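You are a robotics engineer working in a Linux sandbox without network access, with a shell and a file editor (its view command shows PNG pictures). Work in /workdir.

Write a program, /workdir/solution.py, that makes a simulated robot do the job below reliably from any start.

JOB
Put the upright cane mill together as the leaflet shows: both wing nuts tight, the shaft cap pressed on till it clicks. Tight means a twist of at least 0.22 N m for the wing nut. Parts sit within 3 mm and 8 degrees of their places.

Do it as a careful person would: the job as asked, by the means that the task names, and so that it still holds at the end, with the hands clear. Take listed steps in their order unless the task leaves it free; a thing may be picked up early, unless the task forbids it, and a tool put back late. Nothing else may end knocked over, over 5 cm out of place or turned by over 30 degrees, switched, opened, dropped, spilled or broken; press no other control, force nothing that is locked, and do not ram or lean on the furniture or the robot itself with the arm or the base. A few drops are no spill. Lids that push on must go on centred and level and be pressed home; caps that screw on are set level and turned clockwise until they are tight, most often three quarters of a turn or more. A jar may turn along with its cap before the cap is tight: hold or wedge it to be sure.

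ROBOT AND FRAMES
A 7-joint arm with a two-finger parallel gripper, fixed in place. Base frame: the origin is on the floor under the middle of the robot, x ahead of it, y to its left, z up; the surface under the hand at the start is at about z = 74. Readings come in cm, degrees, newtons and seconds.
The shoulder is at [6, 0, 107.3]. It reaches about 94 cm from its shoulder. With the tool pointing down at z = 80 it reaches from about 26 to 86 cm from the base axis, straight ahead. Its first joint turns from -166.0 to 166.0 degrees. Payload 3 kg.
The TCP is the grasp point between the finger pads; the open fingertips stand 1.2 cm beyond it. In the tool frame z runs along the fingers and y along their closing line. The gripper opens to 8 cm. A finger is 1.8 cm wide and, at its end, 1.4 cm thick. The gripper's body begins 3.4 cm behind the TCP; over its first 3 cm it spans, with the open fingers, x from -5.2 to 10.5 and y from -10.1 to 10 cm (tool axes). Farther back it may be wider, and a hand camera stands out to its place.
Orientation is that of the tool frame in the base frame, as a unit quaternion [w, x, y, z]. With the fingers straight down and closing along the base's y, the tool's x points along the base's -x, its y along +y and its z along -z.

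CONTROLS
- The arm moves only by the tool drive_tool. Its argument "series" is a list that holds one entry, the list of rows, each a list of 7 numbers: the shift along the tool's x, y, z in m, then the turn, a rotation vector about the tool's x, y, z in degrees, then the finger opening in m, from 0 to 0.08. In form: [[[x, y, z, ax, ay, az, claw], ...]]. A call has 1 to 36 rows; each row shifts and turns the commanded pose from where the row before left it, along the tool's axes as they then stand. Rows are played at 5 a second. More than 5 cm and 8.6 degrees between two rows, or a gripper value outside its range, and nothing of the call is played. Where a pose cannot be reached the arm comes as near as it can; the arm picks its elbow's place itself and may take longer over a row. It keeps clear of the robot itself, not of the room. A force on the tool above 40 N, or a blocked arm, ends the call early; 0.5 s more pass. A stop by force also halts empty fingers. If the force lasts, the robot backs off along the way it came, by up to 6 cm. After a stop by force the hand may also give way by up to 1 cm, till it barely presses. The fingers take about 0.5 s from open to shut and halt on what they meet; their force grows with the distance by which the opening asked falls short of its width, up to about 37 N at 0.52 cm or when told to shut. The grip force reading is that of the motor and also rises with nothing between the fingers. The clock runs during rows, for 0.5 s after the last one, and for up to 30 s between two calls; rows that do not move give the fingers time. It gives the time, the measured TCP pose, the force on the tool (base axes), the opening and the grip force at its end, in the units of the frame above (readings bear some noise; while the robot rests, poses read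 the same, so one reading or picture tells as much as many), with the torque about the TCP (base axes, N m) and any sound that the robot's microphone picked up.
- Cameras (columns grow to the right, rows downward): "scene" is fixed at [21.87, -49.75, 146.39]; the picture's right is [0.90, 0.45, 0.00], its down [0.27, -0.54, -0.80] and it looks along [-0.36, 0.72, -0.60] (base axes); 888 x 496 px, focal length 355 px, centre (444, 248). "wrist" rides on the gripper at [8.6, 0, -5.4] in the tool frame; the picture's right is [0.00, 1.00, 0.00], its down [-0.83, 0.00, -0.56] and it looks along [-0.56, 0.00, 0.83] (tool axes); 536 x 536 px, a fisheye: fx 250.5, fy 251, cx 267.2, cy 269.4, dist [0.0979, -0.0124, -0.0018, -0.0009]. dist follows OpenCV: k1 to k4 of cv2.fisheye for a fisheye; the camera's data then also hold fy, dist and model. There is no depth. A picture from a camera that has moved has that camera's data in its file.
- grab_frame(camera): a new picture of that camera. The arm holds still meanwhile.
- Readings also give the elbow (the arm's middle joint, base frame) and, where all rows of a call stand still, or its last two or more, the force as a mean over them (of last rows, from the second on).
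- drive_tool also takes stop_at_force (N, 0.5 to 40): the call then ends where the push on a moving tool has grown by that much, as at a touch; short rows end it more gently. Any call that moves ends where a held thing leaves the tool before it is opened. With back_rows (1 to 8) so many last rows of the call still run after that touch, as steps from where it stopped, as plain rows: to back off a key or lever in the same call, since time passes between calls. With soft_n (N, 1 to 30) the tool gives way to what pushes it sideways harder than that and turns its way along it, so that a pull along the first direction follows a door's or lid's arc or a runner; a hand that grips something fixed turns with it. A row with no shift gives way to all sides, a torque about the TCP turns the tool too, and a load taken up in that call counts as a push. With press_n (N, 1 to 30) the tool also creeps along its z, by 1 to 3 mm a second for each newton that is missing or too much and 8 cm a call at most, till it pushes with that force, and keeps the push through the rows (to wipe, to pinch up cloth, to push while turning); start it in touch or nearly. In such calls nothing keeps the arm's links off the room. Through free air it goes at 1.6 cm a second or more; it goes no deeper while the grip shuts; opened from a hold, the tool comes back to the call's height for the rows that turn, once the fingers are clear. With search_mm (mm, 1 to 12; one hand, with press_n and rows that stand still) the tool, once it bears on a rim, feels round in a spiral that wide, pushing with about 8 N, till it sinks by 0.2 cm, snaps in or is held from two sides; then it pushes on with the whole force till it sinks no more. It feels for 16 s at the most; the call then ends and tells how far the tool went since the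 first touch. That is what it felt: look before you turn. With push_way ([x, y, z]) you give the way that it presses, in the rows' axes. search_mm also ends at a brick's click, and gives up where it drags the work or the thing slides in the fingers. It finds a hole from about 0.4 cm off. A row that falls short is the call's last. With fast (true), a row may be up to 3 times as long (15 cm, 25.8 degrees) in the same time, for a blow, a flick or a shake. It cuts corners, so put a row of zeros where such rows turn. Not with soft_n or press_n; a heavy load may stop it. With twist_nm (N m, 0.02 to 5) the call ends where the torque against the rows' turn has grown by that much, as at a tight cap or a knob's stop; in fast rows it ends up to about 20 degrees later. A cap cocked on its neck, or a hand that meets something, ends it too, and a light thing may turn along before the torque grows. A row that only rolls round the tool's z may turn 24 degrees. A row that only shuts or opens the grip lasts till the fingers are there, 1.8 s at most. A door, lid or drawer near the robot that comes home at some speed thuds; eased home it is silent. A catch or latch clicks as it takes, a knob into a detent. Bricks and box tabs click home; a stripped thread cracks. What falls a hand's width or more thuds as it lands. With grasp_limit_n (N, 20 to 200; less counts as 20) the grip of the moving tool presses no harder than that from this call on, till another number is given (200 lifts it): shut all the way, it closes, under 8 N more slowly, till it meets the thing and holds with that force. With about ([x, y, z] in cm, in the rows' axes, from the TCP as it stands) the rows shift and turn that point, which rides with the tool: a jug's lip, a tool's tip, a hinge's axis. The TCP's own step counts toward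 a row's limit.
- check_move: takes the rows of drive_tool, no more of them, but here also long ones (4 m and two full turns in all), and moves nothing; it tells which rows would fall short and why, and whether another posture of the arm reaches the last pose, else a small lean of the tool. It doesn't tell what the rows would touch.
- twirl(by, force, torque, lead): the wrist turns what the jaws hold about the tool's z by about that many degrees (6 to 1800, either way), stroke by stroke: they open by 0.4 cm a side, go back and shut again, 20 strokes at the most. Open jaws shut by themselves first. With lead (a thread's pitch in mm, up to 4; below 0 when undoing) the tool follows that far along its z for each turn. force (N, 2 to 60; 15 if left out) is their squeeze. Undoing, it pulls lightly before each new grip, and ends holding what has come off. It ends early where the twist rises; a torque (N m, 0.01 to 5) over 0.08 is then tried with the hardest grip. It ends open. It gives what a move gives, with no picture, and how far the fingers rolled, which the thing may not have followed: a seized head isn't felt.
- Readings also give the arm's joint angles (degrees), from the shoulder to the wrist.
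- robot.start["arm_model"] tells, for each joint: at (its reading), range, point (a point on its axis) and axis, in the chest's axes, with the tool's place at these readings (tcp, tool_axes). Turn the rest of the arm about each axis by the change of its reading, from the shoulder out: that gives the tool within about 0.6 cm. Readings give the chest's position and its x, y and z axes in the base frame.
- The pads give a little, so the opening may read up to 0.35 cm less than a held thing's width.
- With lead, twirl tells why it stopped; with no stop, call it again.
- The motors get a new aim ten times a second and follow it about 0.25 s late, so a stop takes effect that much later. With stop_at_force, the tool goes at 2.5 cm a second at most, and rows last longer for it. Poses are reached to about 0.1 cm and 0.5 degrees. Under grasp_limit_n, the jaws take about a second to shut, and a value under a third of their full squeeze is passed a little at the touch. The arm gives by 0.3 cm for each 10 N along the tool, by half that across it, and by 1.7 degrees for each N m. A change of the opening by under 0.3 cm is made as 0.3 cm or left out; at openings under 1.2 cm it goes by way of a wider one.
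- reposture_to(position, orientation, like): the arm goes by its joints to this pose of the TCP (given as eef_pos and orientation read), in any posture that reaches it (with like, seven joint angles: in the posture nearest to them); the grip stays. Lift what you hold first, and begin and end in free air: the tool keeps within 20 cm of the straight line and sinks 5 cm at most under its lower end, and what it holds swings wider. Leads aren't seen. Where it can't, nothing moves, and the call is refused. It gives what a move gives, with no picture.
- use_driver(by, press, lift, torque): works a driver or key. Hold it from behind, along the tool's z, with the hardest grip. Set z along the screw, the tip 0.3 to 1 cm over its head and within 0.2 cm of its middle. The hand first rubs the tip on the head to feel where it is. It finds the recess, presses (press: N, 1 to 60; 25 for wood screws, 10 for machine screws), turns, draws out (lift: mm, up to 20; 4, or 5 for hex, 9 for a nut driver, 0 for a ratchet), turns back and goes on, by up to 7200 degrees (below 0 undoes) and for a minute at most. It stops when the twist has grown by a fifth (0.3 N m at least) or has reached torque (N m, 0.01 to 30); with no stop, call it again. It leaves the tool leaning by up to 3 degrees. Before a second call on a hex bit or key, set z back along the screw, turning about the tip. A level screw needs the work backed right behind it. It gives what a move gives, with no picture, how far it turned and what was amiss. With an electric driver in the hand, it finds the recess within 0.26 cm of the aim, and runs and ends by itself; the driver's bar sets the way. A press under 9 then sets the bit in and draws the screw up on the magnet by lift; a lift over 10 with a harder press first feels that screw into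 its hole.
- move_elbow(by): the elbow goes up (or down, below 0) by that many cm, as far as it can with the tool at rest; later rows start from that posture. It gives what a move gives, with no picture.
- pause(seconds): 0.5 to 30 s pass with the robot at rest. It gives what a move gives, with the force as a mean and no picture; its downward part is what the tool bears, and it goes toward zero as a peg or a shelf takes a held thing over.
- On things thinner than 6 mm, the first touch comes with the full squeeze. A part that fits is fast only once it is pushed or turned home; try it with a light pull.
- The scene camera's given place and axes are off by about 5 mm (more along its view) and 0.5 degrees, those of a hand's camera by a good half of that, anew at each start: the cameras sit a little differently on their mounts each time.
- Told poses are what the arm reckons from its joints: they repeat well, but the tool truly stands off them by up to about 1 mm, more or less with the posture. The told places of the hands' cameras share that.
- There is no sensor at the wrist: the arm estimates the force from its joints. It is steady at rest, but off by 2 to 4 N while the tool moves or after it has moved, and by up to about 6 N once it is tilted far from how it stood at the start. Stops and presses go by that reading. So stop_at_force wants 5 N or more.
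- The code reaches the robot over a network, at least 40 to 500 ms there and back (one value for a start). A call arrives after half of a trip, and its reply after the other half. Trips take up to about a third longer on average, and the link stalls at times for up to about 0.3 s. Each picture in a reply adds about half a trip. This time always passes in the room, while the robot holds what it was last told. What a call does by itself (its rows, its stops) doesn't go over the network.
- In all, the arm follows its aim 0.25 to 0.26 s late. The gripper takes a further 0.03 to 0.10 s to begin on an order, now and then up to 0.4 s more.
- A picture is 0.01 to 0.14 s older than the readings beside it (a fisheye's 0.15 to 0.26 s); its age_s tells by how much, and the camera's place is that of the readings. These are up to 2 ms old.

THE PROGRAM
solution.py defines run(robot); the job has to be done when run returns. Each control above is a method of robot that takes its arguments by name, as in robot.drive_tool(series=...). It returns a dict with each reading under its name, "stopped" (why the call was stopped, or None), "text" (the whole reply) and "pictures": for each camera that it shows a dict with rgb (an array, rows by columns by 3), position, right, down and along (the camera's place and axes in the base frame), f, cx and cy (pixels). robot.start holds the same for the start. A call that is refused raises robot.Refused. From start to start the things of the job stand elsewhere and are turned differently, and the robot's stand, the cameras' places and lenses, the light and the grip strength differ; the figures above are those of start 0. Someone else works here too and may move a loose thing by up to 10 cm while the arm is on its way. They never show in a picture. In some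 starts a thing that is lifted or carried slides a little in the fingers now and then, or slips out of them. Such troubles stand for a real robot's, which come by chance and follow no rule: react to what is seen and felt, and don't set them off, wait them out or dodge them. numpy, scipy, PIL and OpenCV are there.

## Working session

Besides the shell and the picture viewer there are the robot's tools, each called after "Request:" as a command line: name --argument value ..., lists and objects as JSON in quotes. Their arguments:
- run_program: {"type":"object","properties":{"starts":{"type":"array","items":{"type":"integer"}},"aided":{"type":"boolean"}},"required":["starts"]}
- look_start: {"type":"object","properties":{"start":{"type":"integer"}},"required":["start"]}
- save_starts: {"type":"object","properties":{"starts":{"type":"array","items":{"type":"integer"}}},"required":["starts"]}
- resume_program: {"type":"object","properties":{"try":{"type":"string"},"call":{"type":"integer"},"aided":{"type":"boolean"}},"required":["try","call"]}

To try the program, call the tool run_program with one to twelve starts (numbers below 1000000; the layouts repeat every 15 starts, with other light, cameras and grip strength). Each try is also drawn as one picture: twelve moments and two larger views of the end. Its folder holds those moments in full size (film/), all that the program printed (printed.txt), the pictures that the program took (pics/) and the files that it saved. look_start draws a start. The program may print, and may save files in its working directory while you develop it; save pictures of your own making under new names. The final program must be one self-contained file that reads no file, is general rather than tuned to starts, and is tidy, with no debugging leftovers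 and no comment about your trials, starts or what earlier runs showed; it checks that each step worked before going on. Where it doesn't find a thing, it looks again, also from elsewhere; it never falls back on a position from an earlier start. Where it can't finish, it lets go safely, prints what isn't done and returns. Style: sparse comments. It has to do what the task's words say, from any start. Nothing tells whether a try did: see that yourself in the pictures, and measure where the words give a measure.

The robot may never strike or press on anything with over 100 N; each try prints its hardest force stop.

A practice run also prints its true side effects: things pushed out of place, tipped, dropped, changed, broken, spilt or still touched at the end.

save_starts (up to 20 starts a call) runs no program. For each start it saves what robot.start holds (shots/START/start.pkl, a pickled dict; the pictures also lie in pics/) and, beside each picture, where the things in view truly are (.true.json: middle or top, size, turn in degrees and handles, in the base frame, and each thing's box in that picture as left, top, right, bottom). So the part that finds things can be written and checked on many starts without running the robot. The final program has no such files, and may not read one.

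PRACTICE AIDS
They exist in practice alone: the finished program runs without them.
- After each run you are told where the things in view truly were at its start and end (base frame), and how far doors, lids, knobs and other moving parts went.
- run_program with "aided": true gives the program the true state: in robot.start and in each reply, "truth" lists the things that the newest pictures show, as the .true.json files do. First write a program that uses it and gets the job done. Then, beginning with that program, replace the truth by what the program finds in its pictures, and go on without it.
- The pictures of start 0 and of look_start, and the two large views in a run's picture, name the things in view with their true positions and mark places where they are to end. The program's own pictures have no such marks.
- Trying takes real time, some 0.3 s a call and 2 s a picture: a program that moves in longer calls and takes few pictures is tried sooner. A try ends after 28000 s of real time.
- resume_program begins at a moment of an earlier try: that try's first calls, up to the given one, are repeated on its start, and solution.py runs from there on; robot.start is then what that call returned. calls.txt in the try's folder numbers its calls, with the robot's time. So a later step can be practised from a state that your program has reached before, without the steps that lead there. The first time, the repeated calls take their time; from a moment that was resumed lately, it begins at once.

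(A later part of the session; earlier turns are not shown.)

```bash
cd /workdir; cat src/h_world.py src/j_look.py
```

```text
# ---------------------------------------------------------------- the work place

Seat = collections.namedtuple('Seat', 'kind x z turns entry base')
Move = collections.namedtuple('Move', 'grasp goal goals from_joints to_joints cost')
SIDES, MESH = (-PITCH, PITCH), 60 / TEETH
STEPS = [[Seat('bush', x, 4.2, ROUND, 1.4, 'frame') for x in (0, *SIDES)],
         [Seat('long', 0, 4.4, range(0, 360, 60), 2.0, 'bush')],
         [Seat('short', x, 4.4, np.arange(MESH, 360, 60), 5.9, 'bush') for x in SIDES],
         [Seat('gear', 0, 12.4, (0, 180), 9.4, 'long')],
         [Seat('gear', x, 12.4, (MESH + 60, MESH + 240), 5.3, 'short') for x in SIDES],
         [Seat('plate', 0, POST_Z, (0, 180), 6.9, 'frame')],
         [Seat('bush', x, POST_Z, ROUND, 2.8 if x else 6.9, 'plate') for x in (0, *SIDES)],
         [Seat('nut', x, 16.95, ROUND, 0.95, 'frame') for x in (POST_X, -POST_X)],
         [Seat('crank', 0, 17.0, (0,), 4.7, 'long')],
         [Seat('cap', 0, 20.45, ROUND, 1.2, 'long')]]
SEATS = [seat for step in STEPS for seat in step]
GROUPS = [['leaflet'], ['rack'], ['crank'], ['plate'], ['gear'] * 3, ['bush'] * 6, ['cap'], ['long', 'short', 'short'], ['nut'] * 2]
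FIXTURES = ('frame', 'leaflet', 'rack')


def last_seat(thing):
    return [seat for seat in SEATS if seat.kind == thing.kind][-1]


@functools.lru_cache(None)
def padded(kind):
    """A standing roller topples at a touch, so the hand keeps clear of a stouter shape."""
    shape = Shape(grain=0.5)
    for solid in SHAPES[kind].solids:
        shape.body(solid.corners + 0.4 * unit(solid.corners * [1, 1, 0]))
    return shape


def tipped(thing, tilt):
    """The thing turned the shortest way to that tilt, on the floor z = 0 with its core over the origin."""
    axis = np.cross(UP, thing.pose[:3, 2])
    T = spin(unit(axis if np.linalg.norm(axis) > 1e-3 else thing.pose[:3, 0]) * (tilt - tilt_of(thing.pose))) @ thing.pose
    T = shift(-apply(T, LOOKS[thing.kind].core)) @ T
    return raised(T, -apply(T, Solids(thing.shape).corners)[:, 2].min())


class World:
    """The things on the table and the plans to move them. A goal is a pair of a pose and its cost."""

    def __init__(self, kin):
        self.kin, self.things = kin, []
        self.cells = self.on_table = None

    @property
    def frame(self):
        return self.things[0].pose

    def loose(self, kind=None):
        return [thing for thing in self.things if not thing.seated and thing.kind not in FIXTURES and kind in (None, thing.kind)]

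    def shapes(self, *without):
        return [(thing.shape, thing.pose) for thing in self.things if thing not in without]

    def around(self, point, *without, radius=22.0):
        return [thing for thing in self.things if thing not in without
                and thing.shape.distance(apply(inv(thing.pose), point)) < radius]

    def blockers(self, point, *without):
        return [(thing.shape, thing.pose) for thing in self.around(point, *without, radius=14.0)]

    def obstacles(self, *without):
        return Obstacles([(padded(thing.kind) if thing.kind in ROLLERS and not thing.seated and tilt_of(thing.pose) < 30
                           else thing.shape, thing.pose) for thing in self.things if thing not in without], TABLE)

    def seated_in(self, seat):
        place = self.frame @ shift(seat.x, 0, seat.z)
        return next((thing for thing in self.things if thing.seated and thing.kind == seat.kind and gap(thing.pose, place) < 1.5), None)

    def seat_goals(self, seat, turns=None):
        return [(self.frame @ shift(seat.x, 0, seat.z) @ rz(turn), 0.0) for turn in (seat.turns if turns is None else turns)]

    def inner_cells(self, margin, stride=1):
        inner = ndimage.distance_transform_edt(np.pad(self.on_table, 1))[1:-1, 1:-1] * CELL > margin
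        return self.cells[::stride, ::stride][inner[::stride, ::stride]]

    def spare_spots(self, thing, count):
        """Roomy places on the table and their costs."""
        taken = np.vstack([apply(T, shape.points) for shape, T in self.shapes(thing)])
        spots = self.inner_cells(8, 5)
        reach = np.linalg.norm((spots - self.kin.shoulder)[:, :2], axis=1)
        room = cKDTree(taken[:, :2]).query(spots[:, :2])[0]
        costs = np.maximum(0, 13 - room) / 4 + np.maximum(0, np.abs(reach - 58) - 8) / 8 + np.linalg.norm(spots - thing.core, axis=1) / 60
        costs[room < min(np.linalg.norm(thing.shape.points - LOOKS[thing.kind].core, axis=1).max(), 4) + 2.5] = np.inf
        found = []
        while len(found) < count and np.isfinite(costs.min()):
            found.append((spots[costs.argmin()], costs.min()))
            costs[np.linalg.norm(spots - found[-1][0], axis=1) < 8] = np.inf
        return found

    def spare_places(self, thing, tilt, count):
        """Pairs of a pose on the table for tipped(thing, tilt) and its cost."""
        obstacles, rest = self.obstacles(thing), tipped(thing, tilt)
        places = [(shift(spot) @ rz(turn), cost) for spot, cost in self.spare_spots(thing, count) for turn in range(0, 360, 30)]
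        return [(T, cost) for T, cost in places if obstacles.near(T).gap_to(thing.shape, T @ rest) > 1.5]

    def later(self, seat):
        """The work place as it will be when the turn of a seat has come."""
        world = copy.copy(self)
        world.things = list(self.things)
        for other in SEATS[:SEATS.index(seat)]:
            if not self.seated_in(other):
                ghost = Thing(other.kind, self.seat_goals(other)[0][0])
                ghost.seated = True
                world.things = [thing for thing in world.things if thing.seated or thing.kind != other.kind or other.kind == seat.kind]
                world.things.append(ghost)
        return world

    def plan(self, thing, goals, grasps=None, without=(), held=False):
        """The cheapest way to take a thing to one of the goals, or None."""
        if not goals:
            return None
        own, usable, costs = Obstacles([(thing.shape, np.eye(4))], -np.inf), [], []
        for grasp in grasps_for(thing) if grasps is None else grasps:
            if held or (thing.pose @ grasp.tool)[2, 2] < -0.5 and (goals[0][0] @ grasp.tool)[2, 2] < 0:
                room = min(own.room(shift(T[2, :3] * height) @ grasp.tool, 8)[0]
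                           for T in (thing.pose, goals[0][0]) for height in (0, 3, 6))
                if held or np.isfinite(tightness(room + 0.5, np.inf)):
                    usable.append(grasp)
                    costs.append(0 if held else grasp.cost + tightness(room + 0.5, np.inf))
        if not usable:
            return None
        obstacles = self.obstacles(thing, *without)
        which, where = np.indices((len(usable), len(goals))).reshape(2, -1)
        picks = Stances(self.kin, obstacles, [thing.pose @ grasp.tool for grasp in usable], [grasp.opening for grasp in usable])
        if not held:
            keep = np.isfinite(picks.costs[which])
            which, where = which[keep], where[keep]
            if not keep.any():
                return None
        places = Stances(self.kin, obstacles, [goals[k][0] @ usable[g].tool for g, k in zip(which, where)],
                         [usable[g].width + RELEASE for g in which])
        legs = [(places, np.arange(len(which)))] if held else [(picks, which), (places, np.arange(len(which)))]
        i, cost = cheapest(np.array(costs)[which] + np.array([cost for _, cost in goals])[where], *legs)
        if np.isfinite(cost):
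            return Move(usable[which[i]], goals[where[i]][0], goals, picks.joints(which[i]), places.joints(i), cost)

    def to_seat(self, thing, seat, without=()):
        lying = thing.kind in ROLLERS and tilt_of(thing.pose) > 40
        return self.plan(thing, self.seat_goals(seat, ROUND if lying else None), without=without)

    def onward_cost(self, thing, pose, seat):
        move = self.later(seat).to_seat(Thing(thing.kind, pose), seat, (thing,))
        return move.cost if move else np.inf

    def fetcher(self, thing, seat):
        """A planner that takes a thing to a spare place from where it can go on to its seat."""
        lying = thing.kind in ROLLERS and tilt_of(thing.pose) > 40
        tilt = 90 if lying else LOOKS[thing.kind].tilts[0][0]
        places, known = [], {}
        for T, cost in self.spare_places(thing, tilt, 2):
            key = (T if tilt or thing.kind in ('plate', 'crank') else T[:, 3]).tobytes()
            if key not in known:
                known[key] = self.onward_cost(thing, T @ tipped(thing, tilt), seat)
            if np.isfinite(known[key]):
                places.append((T, cost + known[key]))

        def planner():
            rest = tipped(thing, tilt)
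            return self.plan(thing, [(T @ rest, cost) for T, cost in places], rough_grasps(thing))
        return planner

    def can_take(self, thing, pose, without=()):
        """The cost of taking a thing up if it lay at that pose."""
        ghost = Thing(thing.kind, pose)
        move = self.plan(ghost, [(pose, 0.0)], rough_grasps(ghost), (thing, *without))
        return move.cost if move else np.inf

    def dragger(self, thing):
        """A planner that slides a thing over the table to where it has more room."""
        others, slides = self.obstacles(thing).near(thing.pose), []
        taken, points = cKDTree(others.points[:, :2]), apply(thing.pose, thing.shape.points)
        middle = points[np.linalg.norm(points - thing.core, axis=1) < 3.5]
        inner, tight = cKDTree(self.inner_cells(3.5)[:, :2]), min(others.gap_to(thing.shape, thing.pose), 0.3)
        for way in ring(1, 16):
            for slide in np.arange(1, 11)[:, None] * way:
                core = thing.core + slide
                if others.gap_to(thing.shape, shift(slide) @ thing.pose) < tight - 0.05 or inner.query(core[:2])[0] > CELL:
                    break
                room, reach = taken.query((middle + slide)[:, :2])[0].min(), np.linalg.norm((core - self.kin.shoulder)[:2])
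                slides.append((slide, max(0, 6 - room) + np.linalg.norm(slide) / 6 + max(0, reach - 75) / 3))
        chosen = []
        for slide, cost in sorted(slides, key=lambda slide: slide[1]):
            if len(chosen) < 8 and all(np.linalg.norm(slide - other) > 1.9 for other, _ in chosen):
                chosen.append((slide, cost + min(6, self.can_take(thing, shift(slide) @ thing.pose) / 2)))
        return lambda: self.plan(thing, [(shift(slide) @ thing.pose, cost) for slide, cost in chosen], presses(thing))


# ---------------------------------------------------------------- looking round

def green_bearing(view, shoulder):
    """The bearing of the dark green parts as seen from the shoulder, or None."""
    red, green, blue = cv2.GaussianBlur(view.rgb, (0, 0), 1).transpose(2, 0, 1) + 4.0
    mask = ndimage.binary_opening((green > 1.4 * red) & (green > 1.12 * blue) & (green < 130), iterations=2)
    points = view.on_level(np.argwhere(mask)[:, ::-1], TABLE + 3) - shoulder
    points = points[np.hypot(points[:, 0], points[:, 1]) < 85]
    return heading(np.median(points, 0)) if len(points) > 300 else None


class Surveyor:
    """Moves the hand through free air and keeps the picture of the work place up to date."""

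    def __init__(self, robot, arm):
        self.robot, self.arm, self.kin = robot, arm, arm.kin
        self.world = World(self.kin)
        self.held = self.grip = self.bearing = self.tone = None

    def travel(self, T, joints=None, claw=None):
        arm = self.arm
        joints = (self.kin.solve(T[None]) if joints is None else self.kin.inverse([T], joints))[0][0]
        load = self.held and (self.held.shape, self.grip)
        path = route(self.kin, self.world.obstacles(self.held), (arm.tool, arm.joints), (T, joints),
                     max(arm.opening, claw or 0), load)
        if not arm.follow(path, claw=claw):
            raise Trouble(f'stopped on the way: {arm.stopped}')
        self.note(f'    travel {arm.joints.round()} for {joints.round()} off {gap(arm.tool, T):.2f} {np.linalg.norm(rotvec(inv(T) @ arm.tool)):.1f} {(arm.stopped or "")[:50]}')
        if gap(arm.tool, T) > 1.0 or np.linalg.norm(rotvec(inv(T) @ arm.tool)) > 5:
            raise Trouble('the arm fell short of its goal')

    def look_from(self, offset, reach, height=34.0):
        bearing = self.bearing + offset
        self.travel(shift(*self.kin.shoulder[:2], TABLE + height) @ rz(bearing) @ shift(reach, 0, 0) @ TOOL_DOWN, claw=8)
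        return self.arm.look()

    def sweep(self):
        stations = [(offset, 68 if offset % 30 == 0 else 50) for offset in range(-45, 46, 15)]
        if wrap(heading(self.arm.tool[:3, 3] - self.kin.shoulder) - self.bearing) > 0:
            stations.reverse()
        return [self.look_from(*station) for station in stations]

    def find_bearing(self):
        pictures = self.robot.start['pictures']
        for view in (View(pictures['wrist'], self.arm), View(pictures['scene'])):
            found = green_bearing(view, self.kin.shoulder)
            if found is not None:
                return found
        self.bearing = heading(self.arm.tool[:3, 3] - self.kin.shoulder)
        for offset in (0, 50, -50):
            found = green_bearing(self.look_from(offset, 50), self.kin.shoulder)
            if found is not None:
                return found
        raise Trouble('the mill is not in sight')

    def inspect(self, point, count=2, lowest=15):
        """Close pictures of a point from different sides."""
        poses = np.array([shift(*point[:2], TABLE + height) @ rz(yaw) @ shift(-back, 0, 0) @ ry(-pitch) @ TOOL_DOWN
                          for yaw in range(0, 360, 30) for back, pitch in ((0, 0), (7, 0), (13, 15))
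                          for height in (max(point[2] - TABLE + 10, lowest), lowest + 6, lowest + 12)])
        stances = Stances(self.kin, self.world.obstacles(), poses, np.full(len(poses), 8.0), spare=2.0)
        eyes = (poses @ self.arm.mount)[:, :3, 3]
        targets = point + ring(1.0, 6, 0.5)
        hidden = [np.any([shape.hides(apply(inv(T), targets), apply(inv(T), eye)) for shape, T in self.world.shapes()
                          if 0 < shape.distance(apply(inv(T), point[None]))[0] - 0.3 < 20] or [targets[:, 0] > np.inf], 0).mean()
                  for eye in eyes]
        costs, views = np.linalg.norm(eyes - point, axis=1) / 8 + 3 * np.array(hidden), []
        for _ in range(count):
            turning = np.abs(stances.angles[stances.index] - self.arm.joints).max(1) / 150
            i, cost = cheapest(costs + turning, (stances, np.arange(len(poses))))
            if np.isfinite(cost):
                self.travel(poses[i], stances.joints(i), claw=8)
                views.append(self.arm.look())
                costs += 3 * ramp(unit(eyes - point) @ unit(eyes[i] - point), 0.6, 1)
        return views

    def scan(self, views, without=(), around=None, radius=15.0):
        cells, allowed = self.world.cells, self.world.on_table
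        if around is not None:
            near = np.linalg.norm((cells - around)[..., :2], axis=-1) < radius
            box = ndimage.find_objects(near.astype(int))[0] if near.any() else np.s_[:, :]
            cells, allowed = cells[box], (allowed & near)[box]
        scan = Scan(views, self.tone, cells, allowed)
        for thing in self.world.things:
            if thing not in without and (around is None or thing.shape.distance(apply(inv(thing.pose), around)) < radius + 15):
                scan.add(thing.kind, thing.pose)
        return scan

    def take_stock(self):
        world, arm = self.world, self.arm
        self.bearing = self.find_bearing()
        views = self.sweep()
        arm.average_mount()
        self.tone = table_tone(views)
        grid = np.mgrid[18:98:CELL, -75:75:CELL, 0:1].transpose(1, 2, 3, 0)[:, :, 0]
        world.cells = apply(shift(*self.kin.shoulder[:2], TABLE) @ rz(self.bearing), grid)
        world.on_table = np.linalg.norm(grid, axis=-1) < 95
        top = self.scan(views).table_outline()
        world.on_table = Solid(np.vstack([top - 9 * UP, top + 9 * UP])).distance(world.cells) < 0
        world.things = self.scan(views).search(['frame'])
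        if not world.things:
            raise Trouble('the frame of the mill is not in sight')
        fitted = [[FRAME, world.frame]]
        calibrate(arm, views, fitted, fingers=False)
        find_pads(arm, views)
        calibrate(arm, views, fitted, reaches=(4, 3, 2, 1.5, 1.5))
        world.things[0].pose = fitted[0][1]
        scan = self.scan(views)
        for kinds in GROUPS:
            world.things += scan.search(kinds, RACK_Z if kinds == ['crank'] else 0.0)
        self.recalibrate(views)
        inspected = []
        for kinds in sorted(GROUPS, key=lambda kinds: kinds[0] not in ROLLERS):
            self.make_sure(kinds, views, inspected)
        views += self.inspect(apply(world.frame, UP * BOSS_Z), 2)
        self.recalibrate(views)
        for thing in world.loose():
            blockers = world.blockers(thing.core, thing)
            for doubt in (0.2,) if thing.sure or thing.kind not in ROLLERS else (0.8, 0.4):
                refit(thing, best_views(views, thing.core, blockers, 4 if thing.sure else 7), blockers, doubt)

    def recalibrate(self, views):
        things = [thing for thing in self.world.things
                  if thing.kind == 'frame' or thing.kind in ('bush', 'plate', 'short') and thing.sure]
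        fitted = [[thing.shape, thing.pose] for thing in things]
        calibrate(self.arm, views, fitted, reaches=(4, 3, 2, 1.5))
        for thing, (_, T) in zip(things, fitted):
            thing.pose = T

    def make_sure(self, kinds, views, inspected):
        """Looks closer at doubtful finds, and from elsewhere for missing ones."""
        world = self.world
        elsewhere = [world.frame @ [x, y, 1.0, 1] for x, y in ((-6, 9), (6, -9), (6, 9), (-6, -9), (-25, 0), (25, 0))]
        for _ in range(4):
            group = [thing for thing in world.things if thing.kind in kinds and not thing.seated]
            doubts = [thing.core for thing in group if not thing.sure
                      and all(np.linalg.norm(thing.core - point) > 3 for point in inspected)]
            if not doubts and len(group) == len(kinds):
                return
            for point in doubts or [elsewhere.pop(0)[:3] for _ in range(min(2, len(elsewhere)))]:
                views += self.inspect(point, 3 if kinds[0] in ROLLERS else 2)
                inspected.append(point)
            world.things = [thing for thing in world.things if thing not in group]
            world.things += self.scan(views).search(kinds, RACK_Z if kinds == ['crank'] else 0.0)

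    def colour_at(self, thing, view):
        """How much of the thing's colour a picture shows in its place, or None if that is hidden."""
        points = apply(thing.pose, probes(thing.kind)[0])
        seen = view.sees(points, self.world.blockers(thing.core, thing))
        if seen.mean() > 0.3:
            colour = colour_classes(view, self.tone)[LOOKS[thing.kind].colours[0]].astype(np.float32)
            return view.sample(view.project(points[seen]), colour).mean()

    def seems_gone(self, thing, view):
        colour = self.colour_at(thing, view)
        return colour is not None and colour < 0.25 and edge_share(
            thing.shape, thing.pose, [view], self.world.blockers(thing.core, thing)) < 0.25

    def find_again(self, thing, point):
        """Looks for a thing that has been moved or has fallen, first near a point and then all over the table."""
        world = self.world
        self.note(f'looking for the {thing.kind} near {point.round(1)}')
        if thing in world.things:
            world.things.remove(thing)
        point = np.array([*point[:2], TABLE])
        views = self.inspect(point, 3, lowest=26)
        for radius in (16.0, 32.0, 200.0):
            if radius > 100:
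                views += self.sweep()
            for _ in range(2):
                found = [other for floor in (0.0, RACK_Z, TRAY_Z)
                         for other in self.scan(views, around=point, radius=radius).search([thing.kind], floor)
                         if not floor or self.supported(other, floor)]
                best = max(found, key=lambda other: other.score, default=None)
                self.note(f'  {radius} {best and (best.core.round(1), round(tilt_of(best.pose)), round(best.score, 2))}')
                if best is None:
                    break
                thing.pose, thing.score, thing.seated = best.pose, best.score, False
                world.things.append(thing)
                if best.sure or any(np.linalg.norm(view.eye - best.core) < 24 for view in views) and best.score > 1.0:
                    return
                try:
                    views += self.inspect(best.core, 2)
                finally:
                    world.things.remove(thing)
        raise Trouble(f'a {thing.kind} is nowhere in sight')

    def supported(self, thing, floor):
        below = np.array([*thing.core[:2], TABLE + floor - 0.3])
        return any(other.kind == ('rack' if floor == RACK_Z else 'frame') for other in self.world.around(below, radius=0.5))

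    def note(self, text):
        pass
```

```bash
cd /workdir; cat src/k_job.py; cat t_dev.py mk.sh build.sh res.py rv.py replay.py
```

```text
# ---------------------------------------------------------------- moving the parts

class Handler(Surveyor):
    """Takes parts up and puts them down."""

    def approach(self, thing, planner):
        """Hovers over a thing until the pictures agree with the plan for it, and gives that plan."""
        arm, world, views = self.arm, self.world, []
        for _ in range(7):
            move = planner()
            if move is None:
                raise Trouble(f'there is no way to get at the {thing.kind}')
            T = thing.pose @ move.grasp.tool
            hover, joints = self.hover(T, move.from_joints, move.grasp.opening)
            if views and gap(arm.tool, hover) < 1.0 and np.linalg.norm(rotvec(inv(arm.tool) @ hover)) < 8:
                return move, views
            self.travel(hover, joints, move.grasp.opening)
            views = views[-1:] + [arm.look()]
            if not self.keep_track(thing, views):
                views = []
        raise Trouble(f'the {thing.kind} does not hold still in the pictures')

    def hover(self, T, joints, opening):
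        """The lowest pose over T that leaves some room."""
        obstacles = self.world.obstacles().near(T)
        rungs = ladder(self.kin, T, joints, T[2, 3] + 19)
        return next((rung for rung in rungs[1:] if min(obstacles.room(rung[0], opening)) > 0.9), rungs[-1])

    def keep_track(self, thing, views):
        """Fits a thing and its neighbours anew; tells whether all were found where they had been."""
        world, before = self.world, thing.pose
        blockers = world.blockers(thing.core, thing)
        share = refit(thing, views, blockers)
        colour = self.colour_at(thing, views[-1]) or 0.0
        self.note(f'  seen {thing.kind} moved {(thing.pose - before)[:3, 3]} turn {rotvec(thing.pose @ inv(before))} share {share:.2f} colour {colour:.2f}')
        if share + colour < 0.75:
            self.find_again(thing, thing.core)
            return False
        for other in world.around(thing.core, thing):
            if other in world.loose() and self.seems_gone(other, views[-1]):
                self.find_again(other, other.core)
                return False
        return True

    def reach(self, thing, planner):
        """Brings the fingers to a thing in the way that the planner likes best, and gives that plan."""
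        arm, world = self.arm, self.world
        move, views = self.approach(thing, planner)
        self.note(f'  plan cost {move.cost:.1f} tilt {180 - tilt_of(thing.pose @ move.grasp.tool):.0f}>{180 - tilt_of(move.goal @ move.grasp.tool):.0f} {move.from_joints.round()}')
        hover, grasp = arm.tool, move.grasp
        T = thing.pose @ grasp.tool
        arm.line(raised(T, max(hover[2, 3] - T[2, 3] - 0.5, 1.2)), 2, claw=grasp.opening)
        self.gently(raised(T, 1.2), rest=1)
        view = arm.look()
        turning = 0.3 if LOOKS[thing.kind].period and thing.kind not in ROLLERS else 0
        lean = 0 if thing.level else 0.2
        seen, share = fit(thing.shape, thing.pose, views + [view], (0.5, 0.5, lean, lean, lean, turning), (4, 3, 2, 1.5),
                          world.blockers(thing.core, thing), pivot=LOOKS[thing.kind].core)
        self.note(f'  close {(seen - thing.pose)[:3, 3]} {rotvec(seen @ inv(thing.pose))} {share:.2f} view {getattr(view, "n", 0)}')
        if self.seems_gone(thing, view):
            raise Trouble(f'the {thing.kind} is no longer there')
        thing.pose = seen
        arm.settle(raised(seen @ grasp.tool, 1.2), 0.05)
        self.gently(raised(seen @ grasp.tool, 0 if grasp.width else 0.2))
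        return move

    def pick(self, thing, planner):
        arm, move = self.arm, self.reach(thing, planner)
        grasp = move.grasp
        arm.grip(0)
        off = inv(arm.tool) @ thing.pose @ grasp.tool
        self.note(f'  grip {arm.opening} for {grasp.width:.2f} off {off[:3, 3]}')
        if not grasp.width - grasp.slack <= arm.opening <= grasp.width + 0.35:
            arm.grip(grasp.opening)
            raise Trouble(f'the fingers missed the {thing.kind}')
        self.grip = shift(0, -off[1, 3], 0) @ inv(arm.tool) @ thing.pose
        self.held, self.width = thing, arm.opening
        thing.seated = False
        arm.line(raised(arm.tool, 2.5), 1.5, stop_at_force=25)
        self.check_hold()
        return move

    def drag(self, thing, planner):
        arm, move = self.arm, self.reach(thing, planner)
        way = (move.goal - thing.pose)[:3, 3]
        count = int(np.linalg.norm(way) / 0.5)
        pressing = dict(press_n=20 if thing.kind == 'plate' else 9, push_way=self.downward())
        arm.play([arm.tool] * 6, **pressing)
        self.note(f'  pressed {arm.tool[:3, 3]} F {arm.force} way {way}')
        arm.play([shift(way * (k + 1) / count) @ arm.tool for k in range(count)], **pressing)
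        self.note(f'  dragged {arm.tool[:3, 3]} F {arm.force} {arm.stopped}')
        self.rise(4)
        self.find_again(thing, thing.core + way / 2)

    def downward(self):
        return [float(x) for x in -self.arm.tool[2, :3]]

    def descend(self, T, force, **options):
        """Goes down to a pose; a stop by force counts as a touch only if it comes again at once."""
        for _ in range(4):
            before = self.arm.tool
            if self.arm.line(T, stop_at_force=force, **options) or before[2, 3] - self.arm.tool[2, 3] < 0.12:
                break
            self.check_hold()

    def gently(self, T, **options):
        self.descend(T, 9, stride=1.5, **options)
        if self.arm.tool[2, 3] - T[2, 3] > 0.3:
            raise Trouble('the hand met something on its way down')

    def rise(self, height):
        arm = self.arm
        arm.follow([T for T, _ in ladder(self.kin, arm.tool, arm.joints, arm.tool[2, 3] + height + 2.9)], stride=2.0)

    def check_hold(self):
        if self.held:
            self.held.pose = self.arm.tool @ self.grip
            if self.arm.opening < 0.5 * self.width:
                raise Lost(f'the {self.held.kind} slipped out')

    def weigh_up(self, view):
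        """Measures how the held thing sits in the fingers; tells whether it has slid."""
        thing, tool = self.held, view.tool
        blockers = self.world.blockers(tool[:3, 3], thing)
        options = dict(blockers=blockers, axes=tool, pivot=inv(self.grip)[:3, 3])
        freedom = (0.4, 0.1, 0.2, 0.05, 0.5, 0.3 if LOOKS[thing.kind].period else 0.02)
        T, share = fit(thing.shape, tool @ self.grip, [view], freedom, **options)
        slid = align(thing.shape, tool @ self.grip, [view], (0.35, 0.03, 0.35, 1, 10, 2), **options)
        slid, other = fit(thing.shape, slid, [view], freedom, (3, 2, 1.5), **options)
        grip = inv(tool) @ (slid if other > share + 0.06 else T)
        change = grip @ inv(self.grip)
        self.note(f'  in hand {change[:3, 3]} {rotvec(change)} {share:.2f}/{other:.2f} w {self.arm.opening} view {getattr(view, "n", 0)}')
        self.grip = grip
        return np.linalg.norm(change[:3, 3]) > 0.3 or np.linalg.norm(rotvec(change)) > 4

    def carry(self, move, height):
        """Brings the held thing to that height over a goal; gives the plan as it then stands and a picture."""
        arm, thing = self.arm, self.held
        for _ in range(4):
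            T = raised(move.goal, height) @ inv(self.grip)
            if gap(arm.tool, T) < 3 and np.linalg.norm(rotvec(inv(arm.tool) @ T)) < 15:
                arm.line(T, 1.5, rest=1)
            else:
                self.travel(T, move.to_joints)
            self.check_hold()
            view = arm.look()
            if not self.weigh_up(view):
                return move, view
            grasp = move.grasp._replace(tool=inv(self.grip))
            goals = [(T, cost + np.linalg.norm(rotvec(inv(T) @ move.goal)) / 20) for T, cost in move.goals]
            move = self.world.plan(thing, goals, [grasp], held=True)
            if move is None:
                break
        raise Trouble(f'the {thing.kind} has slid too far in the fingers')

    def lower(self, goal, force=8, extra=0.1):
        """Lowers the held thing to a pose or till it meets something, and tells how high over the pose it is."""
        self.descend(raised(goal, -extra) @ inv(self.grip), force, stride=0.6)
        self.check_hold()
        self.note(f'  lowered {(self.held.pose - goal)[:3, 3]} F {self.arm.force} {(self.arm.stopped or "")[:60]}')
        return self.held.pose[2, 3] - goal[2, 3]

    def release(self):
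        arm, thing = self.arm, self.held
        arm.grip(min(8.0, self.width + RELEASE + 0.1))
        self.held = None
        self.rise(max(apply(thing.pose, thing.shape.points)[:, 2].max() + 2 - arm.tool[2, 3], 3))

    def put_down(self, move):
        thing, rough = self.held, move.grasp.slack > 0.5
        if rough:
            self.travel(raised(move.goal, 2.0) @ inv(self.grip), move.to_joints)
        else:
            move, _ = self.carry(move, 2.0)
        self.lower(move.goal, 7, 0.1)
        thing.pose = shift(*(thing.pose - move.goal)[:2, 3], 0) @ move.goal
        self.release()
        if rough:
            self.find_again(thing, thing.core)


class Job(Handler):
    def aim(self, seat, goal, view):
        """The goal as this picture shows it, going by the part that takes the held one or else by the frame."""
        world = self.world
        bases = [thing for thing in world.things if thing.kind == seat.base and thing.seated]
        for base in sorted(bases, key=lambda thing: gap(thing.pose, goal))[:1] + world.things[:1]:
            blockers = world.blockers(goal[:3, 3], base, self.held) + [(self.held.shape, view.tool @ self.grip)]
            local = apply(inv(base.pose), goal[:3, 3])
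            T, share = fit(base.shape, base.pose, [view], (0.3, 0.3, 0.08, 0, 0, 0.03), (4, 3, 2, 1.5), blockers, pivot=local)
            if share > 0.2:
                spot = apply(T, [np.copysign(seat.x, local[0]) if base.kind in ('frame', 'plate') else 0, 0, 0])
                self.note(f'  aim {base.kind} {(spot - goal[:3, 3])[:2]} dz {T[2, 3] - base.pose[2, 3]:.2f} share {share:.2f}')
                return shift(*(spot - goal[:3, 3])[:2], 0) @ goal
        return goal

    def feel_in(self, force):
        arm = self.arm
        arm.play([arm.tool] * 2, press_n=force, search_mm=4, push_way=self.downward())
        self.note('  felt: ' + ' | '.join(line for line in arm.text.split('\n') if 'search' in line or 'touch' in line)[:300])
        self.check_hold()

    def insert(self, move, seat):
        arm, thing = self.arm, self.held
        force = 15 if seat.kind in ('crank', 'cap') else 8
        for attempt, wiggle in enumerate((0, 0, 9, -9, 20, -20, 30)):
            move, view = self.carry(move, seat.entry + 1.5)
            goal = self.aim(seat, move.goal, view)
            if seat.kind in ('gear', 'crank'):
                goal = goal @ rz(wiggle)
            elif attempt > 3:
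                break
            arm.line(raised(goal, seat.entry + 0.3) @ inv(self.grip), 1)
            arm.settle(raised(goal, seat.entry + 0.3) @ inv(self.grip))
            left = self.lower(goal, force)
            for _ in range(2):
                if left > SEATED:
                    self.note(f'  stuck view {getattr(arm.look(), "n", 0)}')
                    self.feel_in(force)
                    goal = shift(*(thing.pose - goal)[:2, 3], 0) @ goal
                    before, left = left, self.lower(goal, force)
                    if left > before - 0.15:
                        break
            if left <= SEATED:
                thing.pose = goal
                return
            arm.line(raised(arm.tool, max(seat.entry + 1.0 - left, 0.5)), 1.5, stop_at_force=25)
            self.check_hold()
        raise Trouble(f'the {seat.kind} does not go in')

    def press_home(self):
        arm = self.arm
        for force in (16, 22, 30):
            if 'snap' not in arm.heard:
                arm.play([arm.tool] * 8, press_n=force, push_way=self.downward())
                self.note(f'  pressed {force} z {(arm.tool @ self.grip)[2, 3] - TABLE:.2f} F {arm.force} {arm.heard}')
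        if 'snap' not in arm.heard:
            raise Trouble('the cap has not clicked')

    def confirm(self, thing, seat):
        """Looks at a part that has just been let go on its seat."""
        view, blockers = self.arm.look(), self.world.blockers(thing.core, thing)
        turning = 0.3 if LOOKS[thing.kind].period else 0
        T, share = fit(thing.shape, thing.pose, [view], (0.2, 0.2, 0.03, 0, 0, turning), (3, 2, 1.5), blockers)
        high, other = fit(thing.shape, thing.pose, [view], (0.05, 0.05, 1, 0, 0, turning), (8, 5, 3, 2, 1.5), blockers)
        self.note(f'  confirm {(T - thing.pose)[:3, 3]} {wrap(yaw_of(T) - yaw_of(thing.pose)):.1f} {share:.2f} dz {high[2, 3] - thing.pose[2, 3]:.2f} {other:.2f} view {getattr(view, "n", 0)}')
        thing.pose, thing.seated = T, True

    def ways_to_free(self, thing, seat):
        """The (cost, action, planner) that brings a thing to a better place, in a list that may be empty."""
        planner = self.world.fetcher(thing, seat)
        move = planner()
        if move and thing.failures < 3:
            return [(1.5 + move.cost, self.fetch, planner)]
        if thing.kind in ROLLERS + ('crank',):
            return [(1.5 + move.cost, self.fetch, planner)] if move else []
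        planner = self.world.dragger(thing)
        move = planner()
        return [(8 + move.cost, self.drag, planner)] if move else []

    def fetch(self, thing, planner):
        self.put_down(self.pick(thing, planner))

    def mount(self, thing, planner, seat):
        hexagon_known = thing.kind not in ROLLERS or tilt_of(thing.pose) < 40
        move = self.pick(thing, planner)
        self.arm.heard = ''
        self.insert(move, seat)
        if thing.kind == 'cap':
            self.press_home()
        self.release()
        self.confirm(thing, seat)
        if not hexagon_known or thing.kind in ROLLERS and self.width > (1.7 if thing.kind == 'short' else 1.2):
            thing.seated = False

    def next_action(self, seat):
        """The (cost, thing, action, planner) that brings a seat nearest to being filled, or None."""
        world, options = self.world, []
        things = world.loose(seat.kind)
        things = [thing for thing in things if gap(thing.pose, world.seat_goals(seat)[0][0]) < 1] or things
        for thing in things:
            planner = functools.partial(world.to_seat, thing, seat)
            move = planner()
            if move:
                options.append((move.cost - self.near_mill(thing) + 2 * thing.failures, thing, functools.partial(self.mount, seat=seat), planner))
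        for thing in things:
            if min((option[0] for option in options), default=np.inf) > 5:
                options += [(cost + thing.failures, thing, *way) for cost, *way in self.ways_to_free(thing, seat)]
        for thing in things if not options else ():
            for other in set(world.around(thing.core, thing, radius=14)) & set(world.loose()):
                doubt = min(15, world.can_take(thing, thing.pose, (other,)))
                options += [(cost + doubt, other, *way) for cost, *way in self.ways_to_free(other, last_seat(other))]
        return min(options, key=lambda option: option[0], default=None)

    def near_mill(self, thing):
        return thing.kind not in ROLLERS and FRAME.distance(apply(inv(self.world.frame), thing.core)) < 12

    def attempt(self, thing, action, planner):
        self.note(f'{getattr(action, "func", action).__name__} {thing.kind} from {thing.core.round(1)}')
        try:
            action(thing, planner)
        except Trouble as trouble:
            self.note(f'TROUBLE {trouble} | {self.arm.stopped}')
            thing.failures += 1
            self.recover(thing)

    def fill(self, seat):
        world = self.world
        for _ in range(10):
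            if world.seated_in(seat):
                return
            if not world.loose(seat.kind):
                self.find_again(Thing(seat.kind, world.frame), world.frame[:3, 3])
            option = self.next_action(seat)
            if option is None:
                raise Trouble(f'no {seat.kind} can be reached')
            self.attempt(*option[1:])
        raise Trouble(f'a {seat.kind} could not be put in')

    def make_room(self):
        """Moves aside the parts that the hand could not get at once the mill stands taller."""
        world = self.world
        for thing in filter(self.near_mill, world.loose()):
            seat = last_seat(thing)
            for _ in range(3):
                cost = world.onward_cost(thing, thing.pose, seat)
                way = min(self.ways_to_free(thing, seat), key=lambda way: way[0], default=None) if cost > 5 else None
                if way is None or way[0] > cost:
                    break
                self.attempt(thing, *way[1:])

    def recover(self, thing):
        arm, world = self.arm, self.world
        if self.held and arm.opening < 0.5 * self.width:
            self.held = None
            self.note(f'  lost view {getattr(arm.look(), "n", 0)}')
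            self.find_again(thing, arm.tool[:3, 3])
        elif self.held:
            grasp, tilt = Grasp(inv(self.grip), self.width, self.width + RELEASE, 0), LOOKS[thing.kind].tilts[0][0]
            goals = [(T @ tipped(thing, tilt), cost) for T, cost in world.spare_places(thing, tilt, 3)]
            move = world.plan(thing, goals, [grasp], held=True)
            if move is None:
                raise Trouble(f'there is no place to put the {thing.kind} down')
            self.put_down(move)
        else:
            self.rise(6)

    def tighten(self, nut):
        """Turns a wing nut by its body, half a turn at a time."""
        arm, world = self.arm, self.world
        stud = nut.pose[:3, 3] * [1, 1, 0] + UP * TABLE
        poses = np.array([shift(stud) @ rz(yaw_of(nut.pose) + turn) @ shift(0, 0, NUT_GRIP) @ TOOL_DOWN for turn in (0, 180)])
        joints, _ = self.kin.solve(poses)
        k = np.argmin(np.abs(joints[:, 6] + 90))
        self.travel(raised(poses[k], 4), joints[k], 5.4)
        view = arm.look()
        before = nut.pose
        nut.pose, share = fit(nut.shape, nut.pose, [view], (0.2, 0.2, 0.1, 0, 0, 1), blockers=world.blockers(nut.core, nut))
        self.note(f'  nut {(nut.pose - before)[:3, 3]} {wrap(yaw_of(nut.pose) - yaw_of(before)):.1f} {share:.2f} j7 {arm.joints[6]} view {getattr(view, "n", 0)}')
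        T = shift(*nut.pose[:2, 3], TABLE + NUT_GRIP) @ rz(yaw_of(nut.pose) + 180 * k) @ TOOL_DOWN
        arm.settle(raised(T, 2.5))
        self.gently(T)
        turned = 0.0
        for _ in range(20):
            arm.settle(T)
            arm.grip(0)
            start, twist = arm.tool, arm.torque[2]
            done = arm.roll(max(45 - arm.joints[6], 30), twist_nm=0.6)
            angle = -wrap(yaw_of(arm.tool) - yaw_of(start) + 150) + 150
            turned += angle
            self.note(f'  stroke {angle:.0f} sum {turned:.0f} w {arm.opening} M {arm.torque} was {twist} F {arm.force} {(arm.stopped or "")[:70]}')
            if not done and arm.torque[2] - twist > 0.3:
                arm.roll(12)
                self.note(f'  tight M {arm.torque} w {arm.opening}')
                if arm.torque[2] - twist > 0.6:
                    break
                angle += 12
            arm.grip(5.4)
            if arm.joints[6] > 0:
                arm.roll(-180)
            T = shift(*T[:2, 3], T[2, 3] - 0.125 * angle / 360) @ rz(yaw_of(arm.tool) + 180) @ TOOL_DOWN
        else:
            raise Trouble('a wing nut does not get tight')
        nut.pose = shift(*nut.pose[:2, 3], TABLE + 16.2) @ rz(yaw_of(arm.tool))
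        arm.grip(5.4)
        arm.line(raised(arm.tool, 5), 2, rest=1)
        self.confirm(nut, None)

    def assemble(self):
        for seat in SEATS:
            if seat.kind in ('long', 'plate') or seat == STEPS[3][0]:
                self.make_room()
            self.fill(seat)
            if seat.kind == 'nut' and self.world.seated_in(seat).pose[2, 3] > TABLE + 16.3:
                self.tighten(self.world.seated_in(seat))


SEATED, NUT_GRIP = 0.22, 18.6


# ---- dev harness
import pickle, time, traceback
np.set_printoptions(precision=2, suppress=True, linewidth=200)
LOG = open('log.txt', 'w')
class DevArm(Arm):
    n = 0; t = 0; calls = 0
    def read(s, reply):
        Arm.read(s, reply); s.t = reply['t']; s.calls += 1
        if 'heard' in s.text or s.stopped and 'changed by as much' not in s.stopped and 'torque grew' not in s.stopped:
            print('%4.0f    ! %s %s' % (s.t, s.stopped or '', [l for l in s.text.split('\n') if 'heard' in l]), s.tool[:3, 3], s.force, s.opening, file=LOG, flush=True)
    def look(s):
        picture = s.robot.grab_frame(camera='wrist')['pictures']['wrist']; s.calls += 1
        s.mounts.append(inv(s.tool) @ camera_pose(picture))
        d = dict(picture); d['grip'] = s.opening; d['mount'] = s.mount; d['told_mount'] = s.told_mount; s.n += 1
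        w = s.job.world
        d['things'] = [(t.kind, t.pose, t.score, t.seated) for t in w.things]; d['joints'] = s.joints; d['call'] = s.calls - 1
        d['held'] = s.job.held and (w.things.index(s.job.held), s.job.grip)
        pickle.dump(d, open('v%03d.pkl' % s.n, 'wb'))
        v = View(picture, s, s.opening); v.n = s.n
        return v
def dump(job, name):
    w = job.world
    pickle.dump(dict(things=[(t.kind, t.pose, t.score, t.seated) for t in w.things], cells=w.cells.astype(np.float32), on_table=w.on_table,
                     mount=job.arm.mount, told_mount=job.arm.told_mount, tone=job.tone, bearing=job.bearing, kin=job.kin.__dict__), open(name + '.pkl', 'wb'))
class DevJob(Job):
    troubles = 0
    def note(s, text):
        s.troubles += text.startswith('TROUBLE')
        print('%4.0f %s' % (s.arm.t, text), file=LOG, flush=True)
    def take_stock(s):
        Job.take_stock(s); dump(s, 'world')
        for t in s.world.things: s.note('%s %s %.0f %.0f %.2f' % (t.kind, t.core, yaw_of(t.pose), tilt_of(t.pose), t.score))
STATE = None
def restore(robot):
    import base64, zlib
    S = pickle.loads(zlib.decompress(base64.b64decode(STATE)))
    arm = DevArm.__new__(DevArm); arm.robot = robot; arm.kin = Kinematics.__new__(Kinematics); arm.kin.__dict__.update(S['kin'])
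    arm.heard = ''; arm.read(robot.start); arm.claw = 0 if S['held'] else arm.opening; arm.mounts = []; arm.mount, arm.told_mount = S['mount'], S['told_mount']
    job = arm.job = DevJob(robot, arm); w = job.world; job.tone, job.bearing = S['tone'], S['bearing']
    grid = np.mgrid[18:98:CELL, -75:75:CELL, 0:1].transpose(1, 2, 3, 0)[:, :, 0]
    w.cells = apply(shift(*arm.kin.shoulder[:2], TABLE) @ rz(job.bearing), grid); w.on_table = S['on_table']
    for k, T, sc, seated in S['things']:
        t = Thing(k, T, sc); t.seated = seated; w.things.append(t)
    if S['last'] is not None: w.things[S['last']].seated = True
    if S['held']: job.held, job.grip, job.width = w.things[S['held'][0]], S['held'][1], arm.opening
    dump(job, 'world')
    return arm, job
def body(job):
    job.assemble()
def run(robot):
    t0 = time.process_time(); end = 'ok'
    if STATE: arm, job = restore(robot)
    else: arm = DevArm(robot, robot.start); job = arm.job = DevJob(robot, arm)
    try:
        if not STATE: job.take_stock()
        body(job)
    except Exception as e:
        end = repr(e); job.note(traceback.format_exc()[-700:])
    print(end, '| seated', sum(t.seated for t in job.world.things), 'troubles', job.troubles, 'pics', arm.n, 'cpu %.0f' % (time.process_time() - t0))
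#!/bin/bash
cd /workdir; cat src/[a-y]_*.py > core.py; cat core.py t_dev.py "$@" > solution.py; python3 -c "import ast;ast.parse(open('solution.py').read())"
#!/bin/bash
cd /workdir; cat src/[a-y]_*.py > core.py
if [ -n "$1" ]; then cat core.py $1 > solution.py; else cat core.py src/z_run.py > solution.py; fi
"""res.py run start view [extra.py]: builds solution.py to resume from that picture."""
import sys,pickle,base64,zlib,glob,subprocess,numpy as np
run,start,n=map(int,sys.argv[1:4]); d=glob.glob(f'runs/{run:03d}_start{start}')[0]
p=pickle.load(open(f'{d}/v{n:03d}.pkl','rb')); W=pickle.load(open(f'{d}/world.pkl','rb'))
S={k:W[k] for k in ('kin','mount','told_mount','tone','bearing','on_table')}; S['things']=p['things']; S['held']=p['held']; S['last']=None
F=np.linalg.inv(p['things'][0][1])
for i,(k,T,sc,seated) in enumerate(p['things']):
    L=F@T
    if i and not seated and abs(L[1,3])<1 and abs(L[0,3])<12 and L[2,3]>4 and not p['held']: S['last']=i
open('/tmp/state.py','w').write("STATE = '%s'\n"%base64.b64encode(zlib.compress(pickle.dumps(S))).decode())
subprocess.run(['./mk.sh','/tmp/state.py',*sys.argv[4:]])
lines=[l.split() for l in open(f'{d}/calls.txt') if 'grab_frame' in l]
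total=len(glob.glob(f'{d}/v*.pkl'))
print('try',d.split('/')[1],'call',lines[n-1-total][0],'last',S['last'])
from sv import *
def rdir(run,start): return glob.glob(f'runs/{run:03d}_start{start}')[0]
class Shot:
    """A logged picture with the world as it then stood."""
    def __init__(s,d,n):
        s.p=p=load(f'{d}/v{n:03d}.pkl'); W=load(f'{d}/world.pkl') if glob.glob(f'{d}/world.pkl') else None
        s.rig=Rig0(); s.rig.mount,s.rig.told_mount=(W['mount'],W['told_mount']) if W else (p['mount'],p['told_mount'])
        s.view=View(p,s.rig,p['grip']); s.view.n=n
        s.kin=Kinematics(load('shots/0/start.pkl'))
        s.world=w=World(s.kin)
        if W: s.kin.__dict__.update(W['kin']); w.cells,w.on_table=W['cells'].astype(float),W['on_table']; s.tone=W['tone']
        for k,T,sc,seated in p['things']:
            t=Thing(k,T,sc); t.seated=seated; w.things.append(t)
        s.held=p['held'] and w.things[p['held'][0]]; s.grip=p['held'] and p['held'][1]; s.joints=p['joints']
        if s.held: s.held.pose=s.view.tool@s.grip
    def job(s):
        j=Job.__new__(Job); j.world,j.kin,j.tone,j.held,j.grip=s.world,s.kin,s.tone,s.held or None,s.grip; j.note=print; return j
    def image(s,size=420,half=None,kinds=None,centre=None,g=.8):
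        items=[(t.shape,t.pose) for t in s.world.things if kinds is None or t.kind in kinds]
        im=overlay(s.view,items,size,centre=((268,268) if half is None else (267,330)) if centre is None else centre,half=half or 268,g=g)
        cv2.putText(im,'v%d'%s.view.n,(4,16),0,.5,(255,255,0),1); return im
def sheet(d,ns,cols=3,**k): save('v/a.png',[Shot(d,n).image(**k) for n in ns],cols)
from rv import *
import resource,time
class Replay(Job):
    """Replays the pictures of a logged try, in order."""
    def __init__(s,d):
        n=int(d.split('start')[1]); s.d=d; s.k=0; W=load(d+'/world.pkl'); s.W=W
        s.kin=Kinematics(load(f'shots/{n%15}/start.pkl')); s.kin.__dict__.update(W['kin']); s.world=World(s.kin); s.held=None
        s.arm=Rig0(); s.arm.told_mount=W['told_mount']; s.arm.mount=W['told_mount'].copy(); s.arm.average_mount=lambda:None
    def next(s):
        s.k+=1; p=load(f'{s.d}/v{s.k:03d}.pkl'); v=View(p,s.arm,p['grip']); v.n=s.k; return v
    def find_bearing(s): return s.W['bearing']
    def sweep(s): return [s.next() for _ in range(7)]
    def inspect(s,point,count=2,lowest=15): return [s.next() for _ in range(count)]
    def note(s,t): print(t)
if __name__=='__main__':
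    import sys,cProfile,pstats
    cv2.setNumThreads(1)
    j=Replay(rdir(*map(int,sys.argv[1:3]))); print('base MB',resource.getrusage(0).ru_maxrss//1024, 'cpu',time.process_time())
    pr=cProfile.Profile(); pr.runcall(j.take_stock)
    print('views',j.k,'MB',resource.getrusage(0).ru_maxrss//1024,'cpu',time.process_time())
    pstats.Stats(pr).sort_stats('cumtime').print_stats(22)
```

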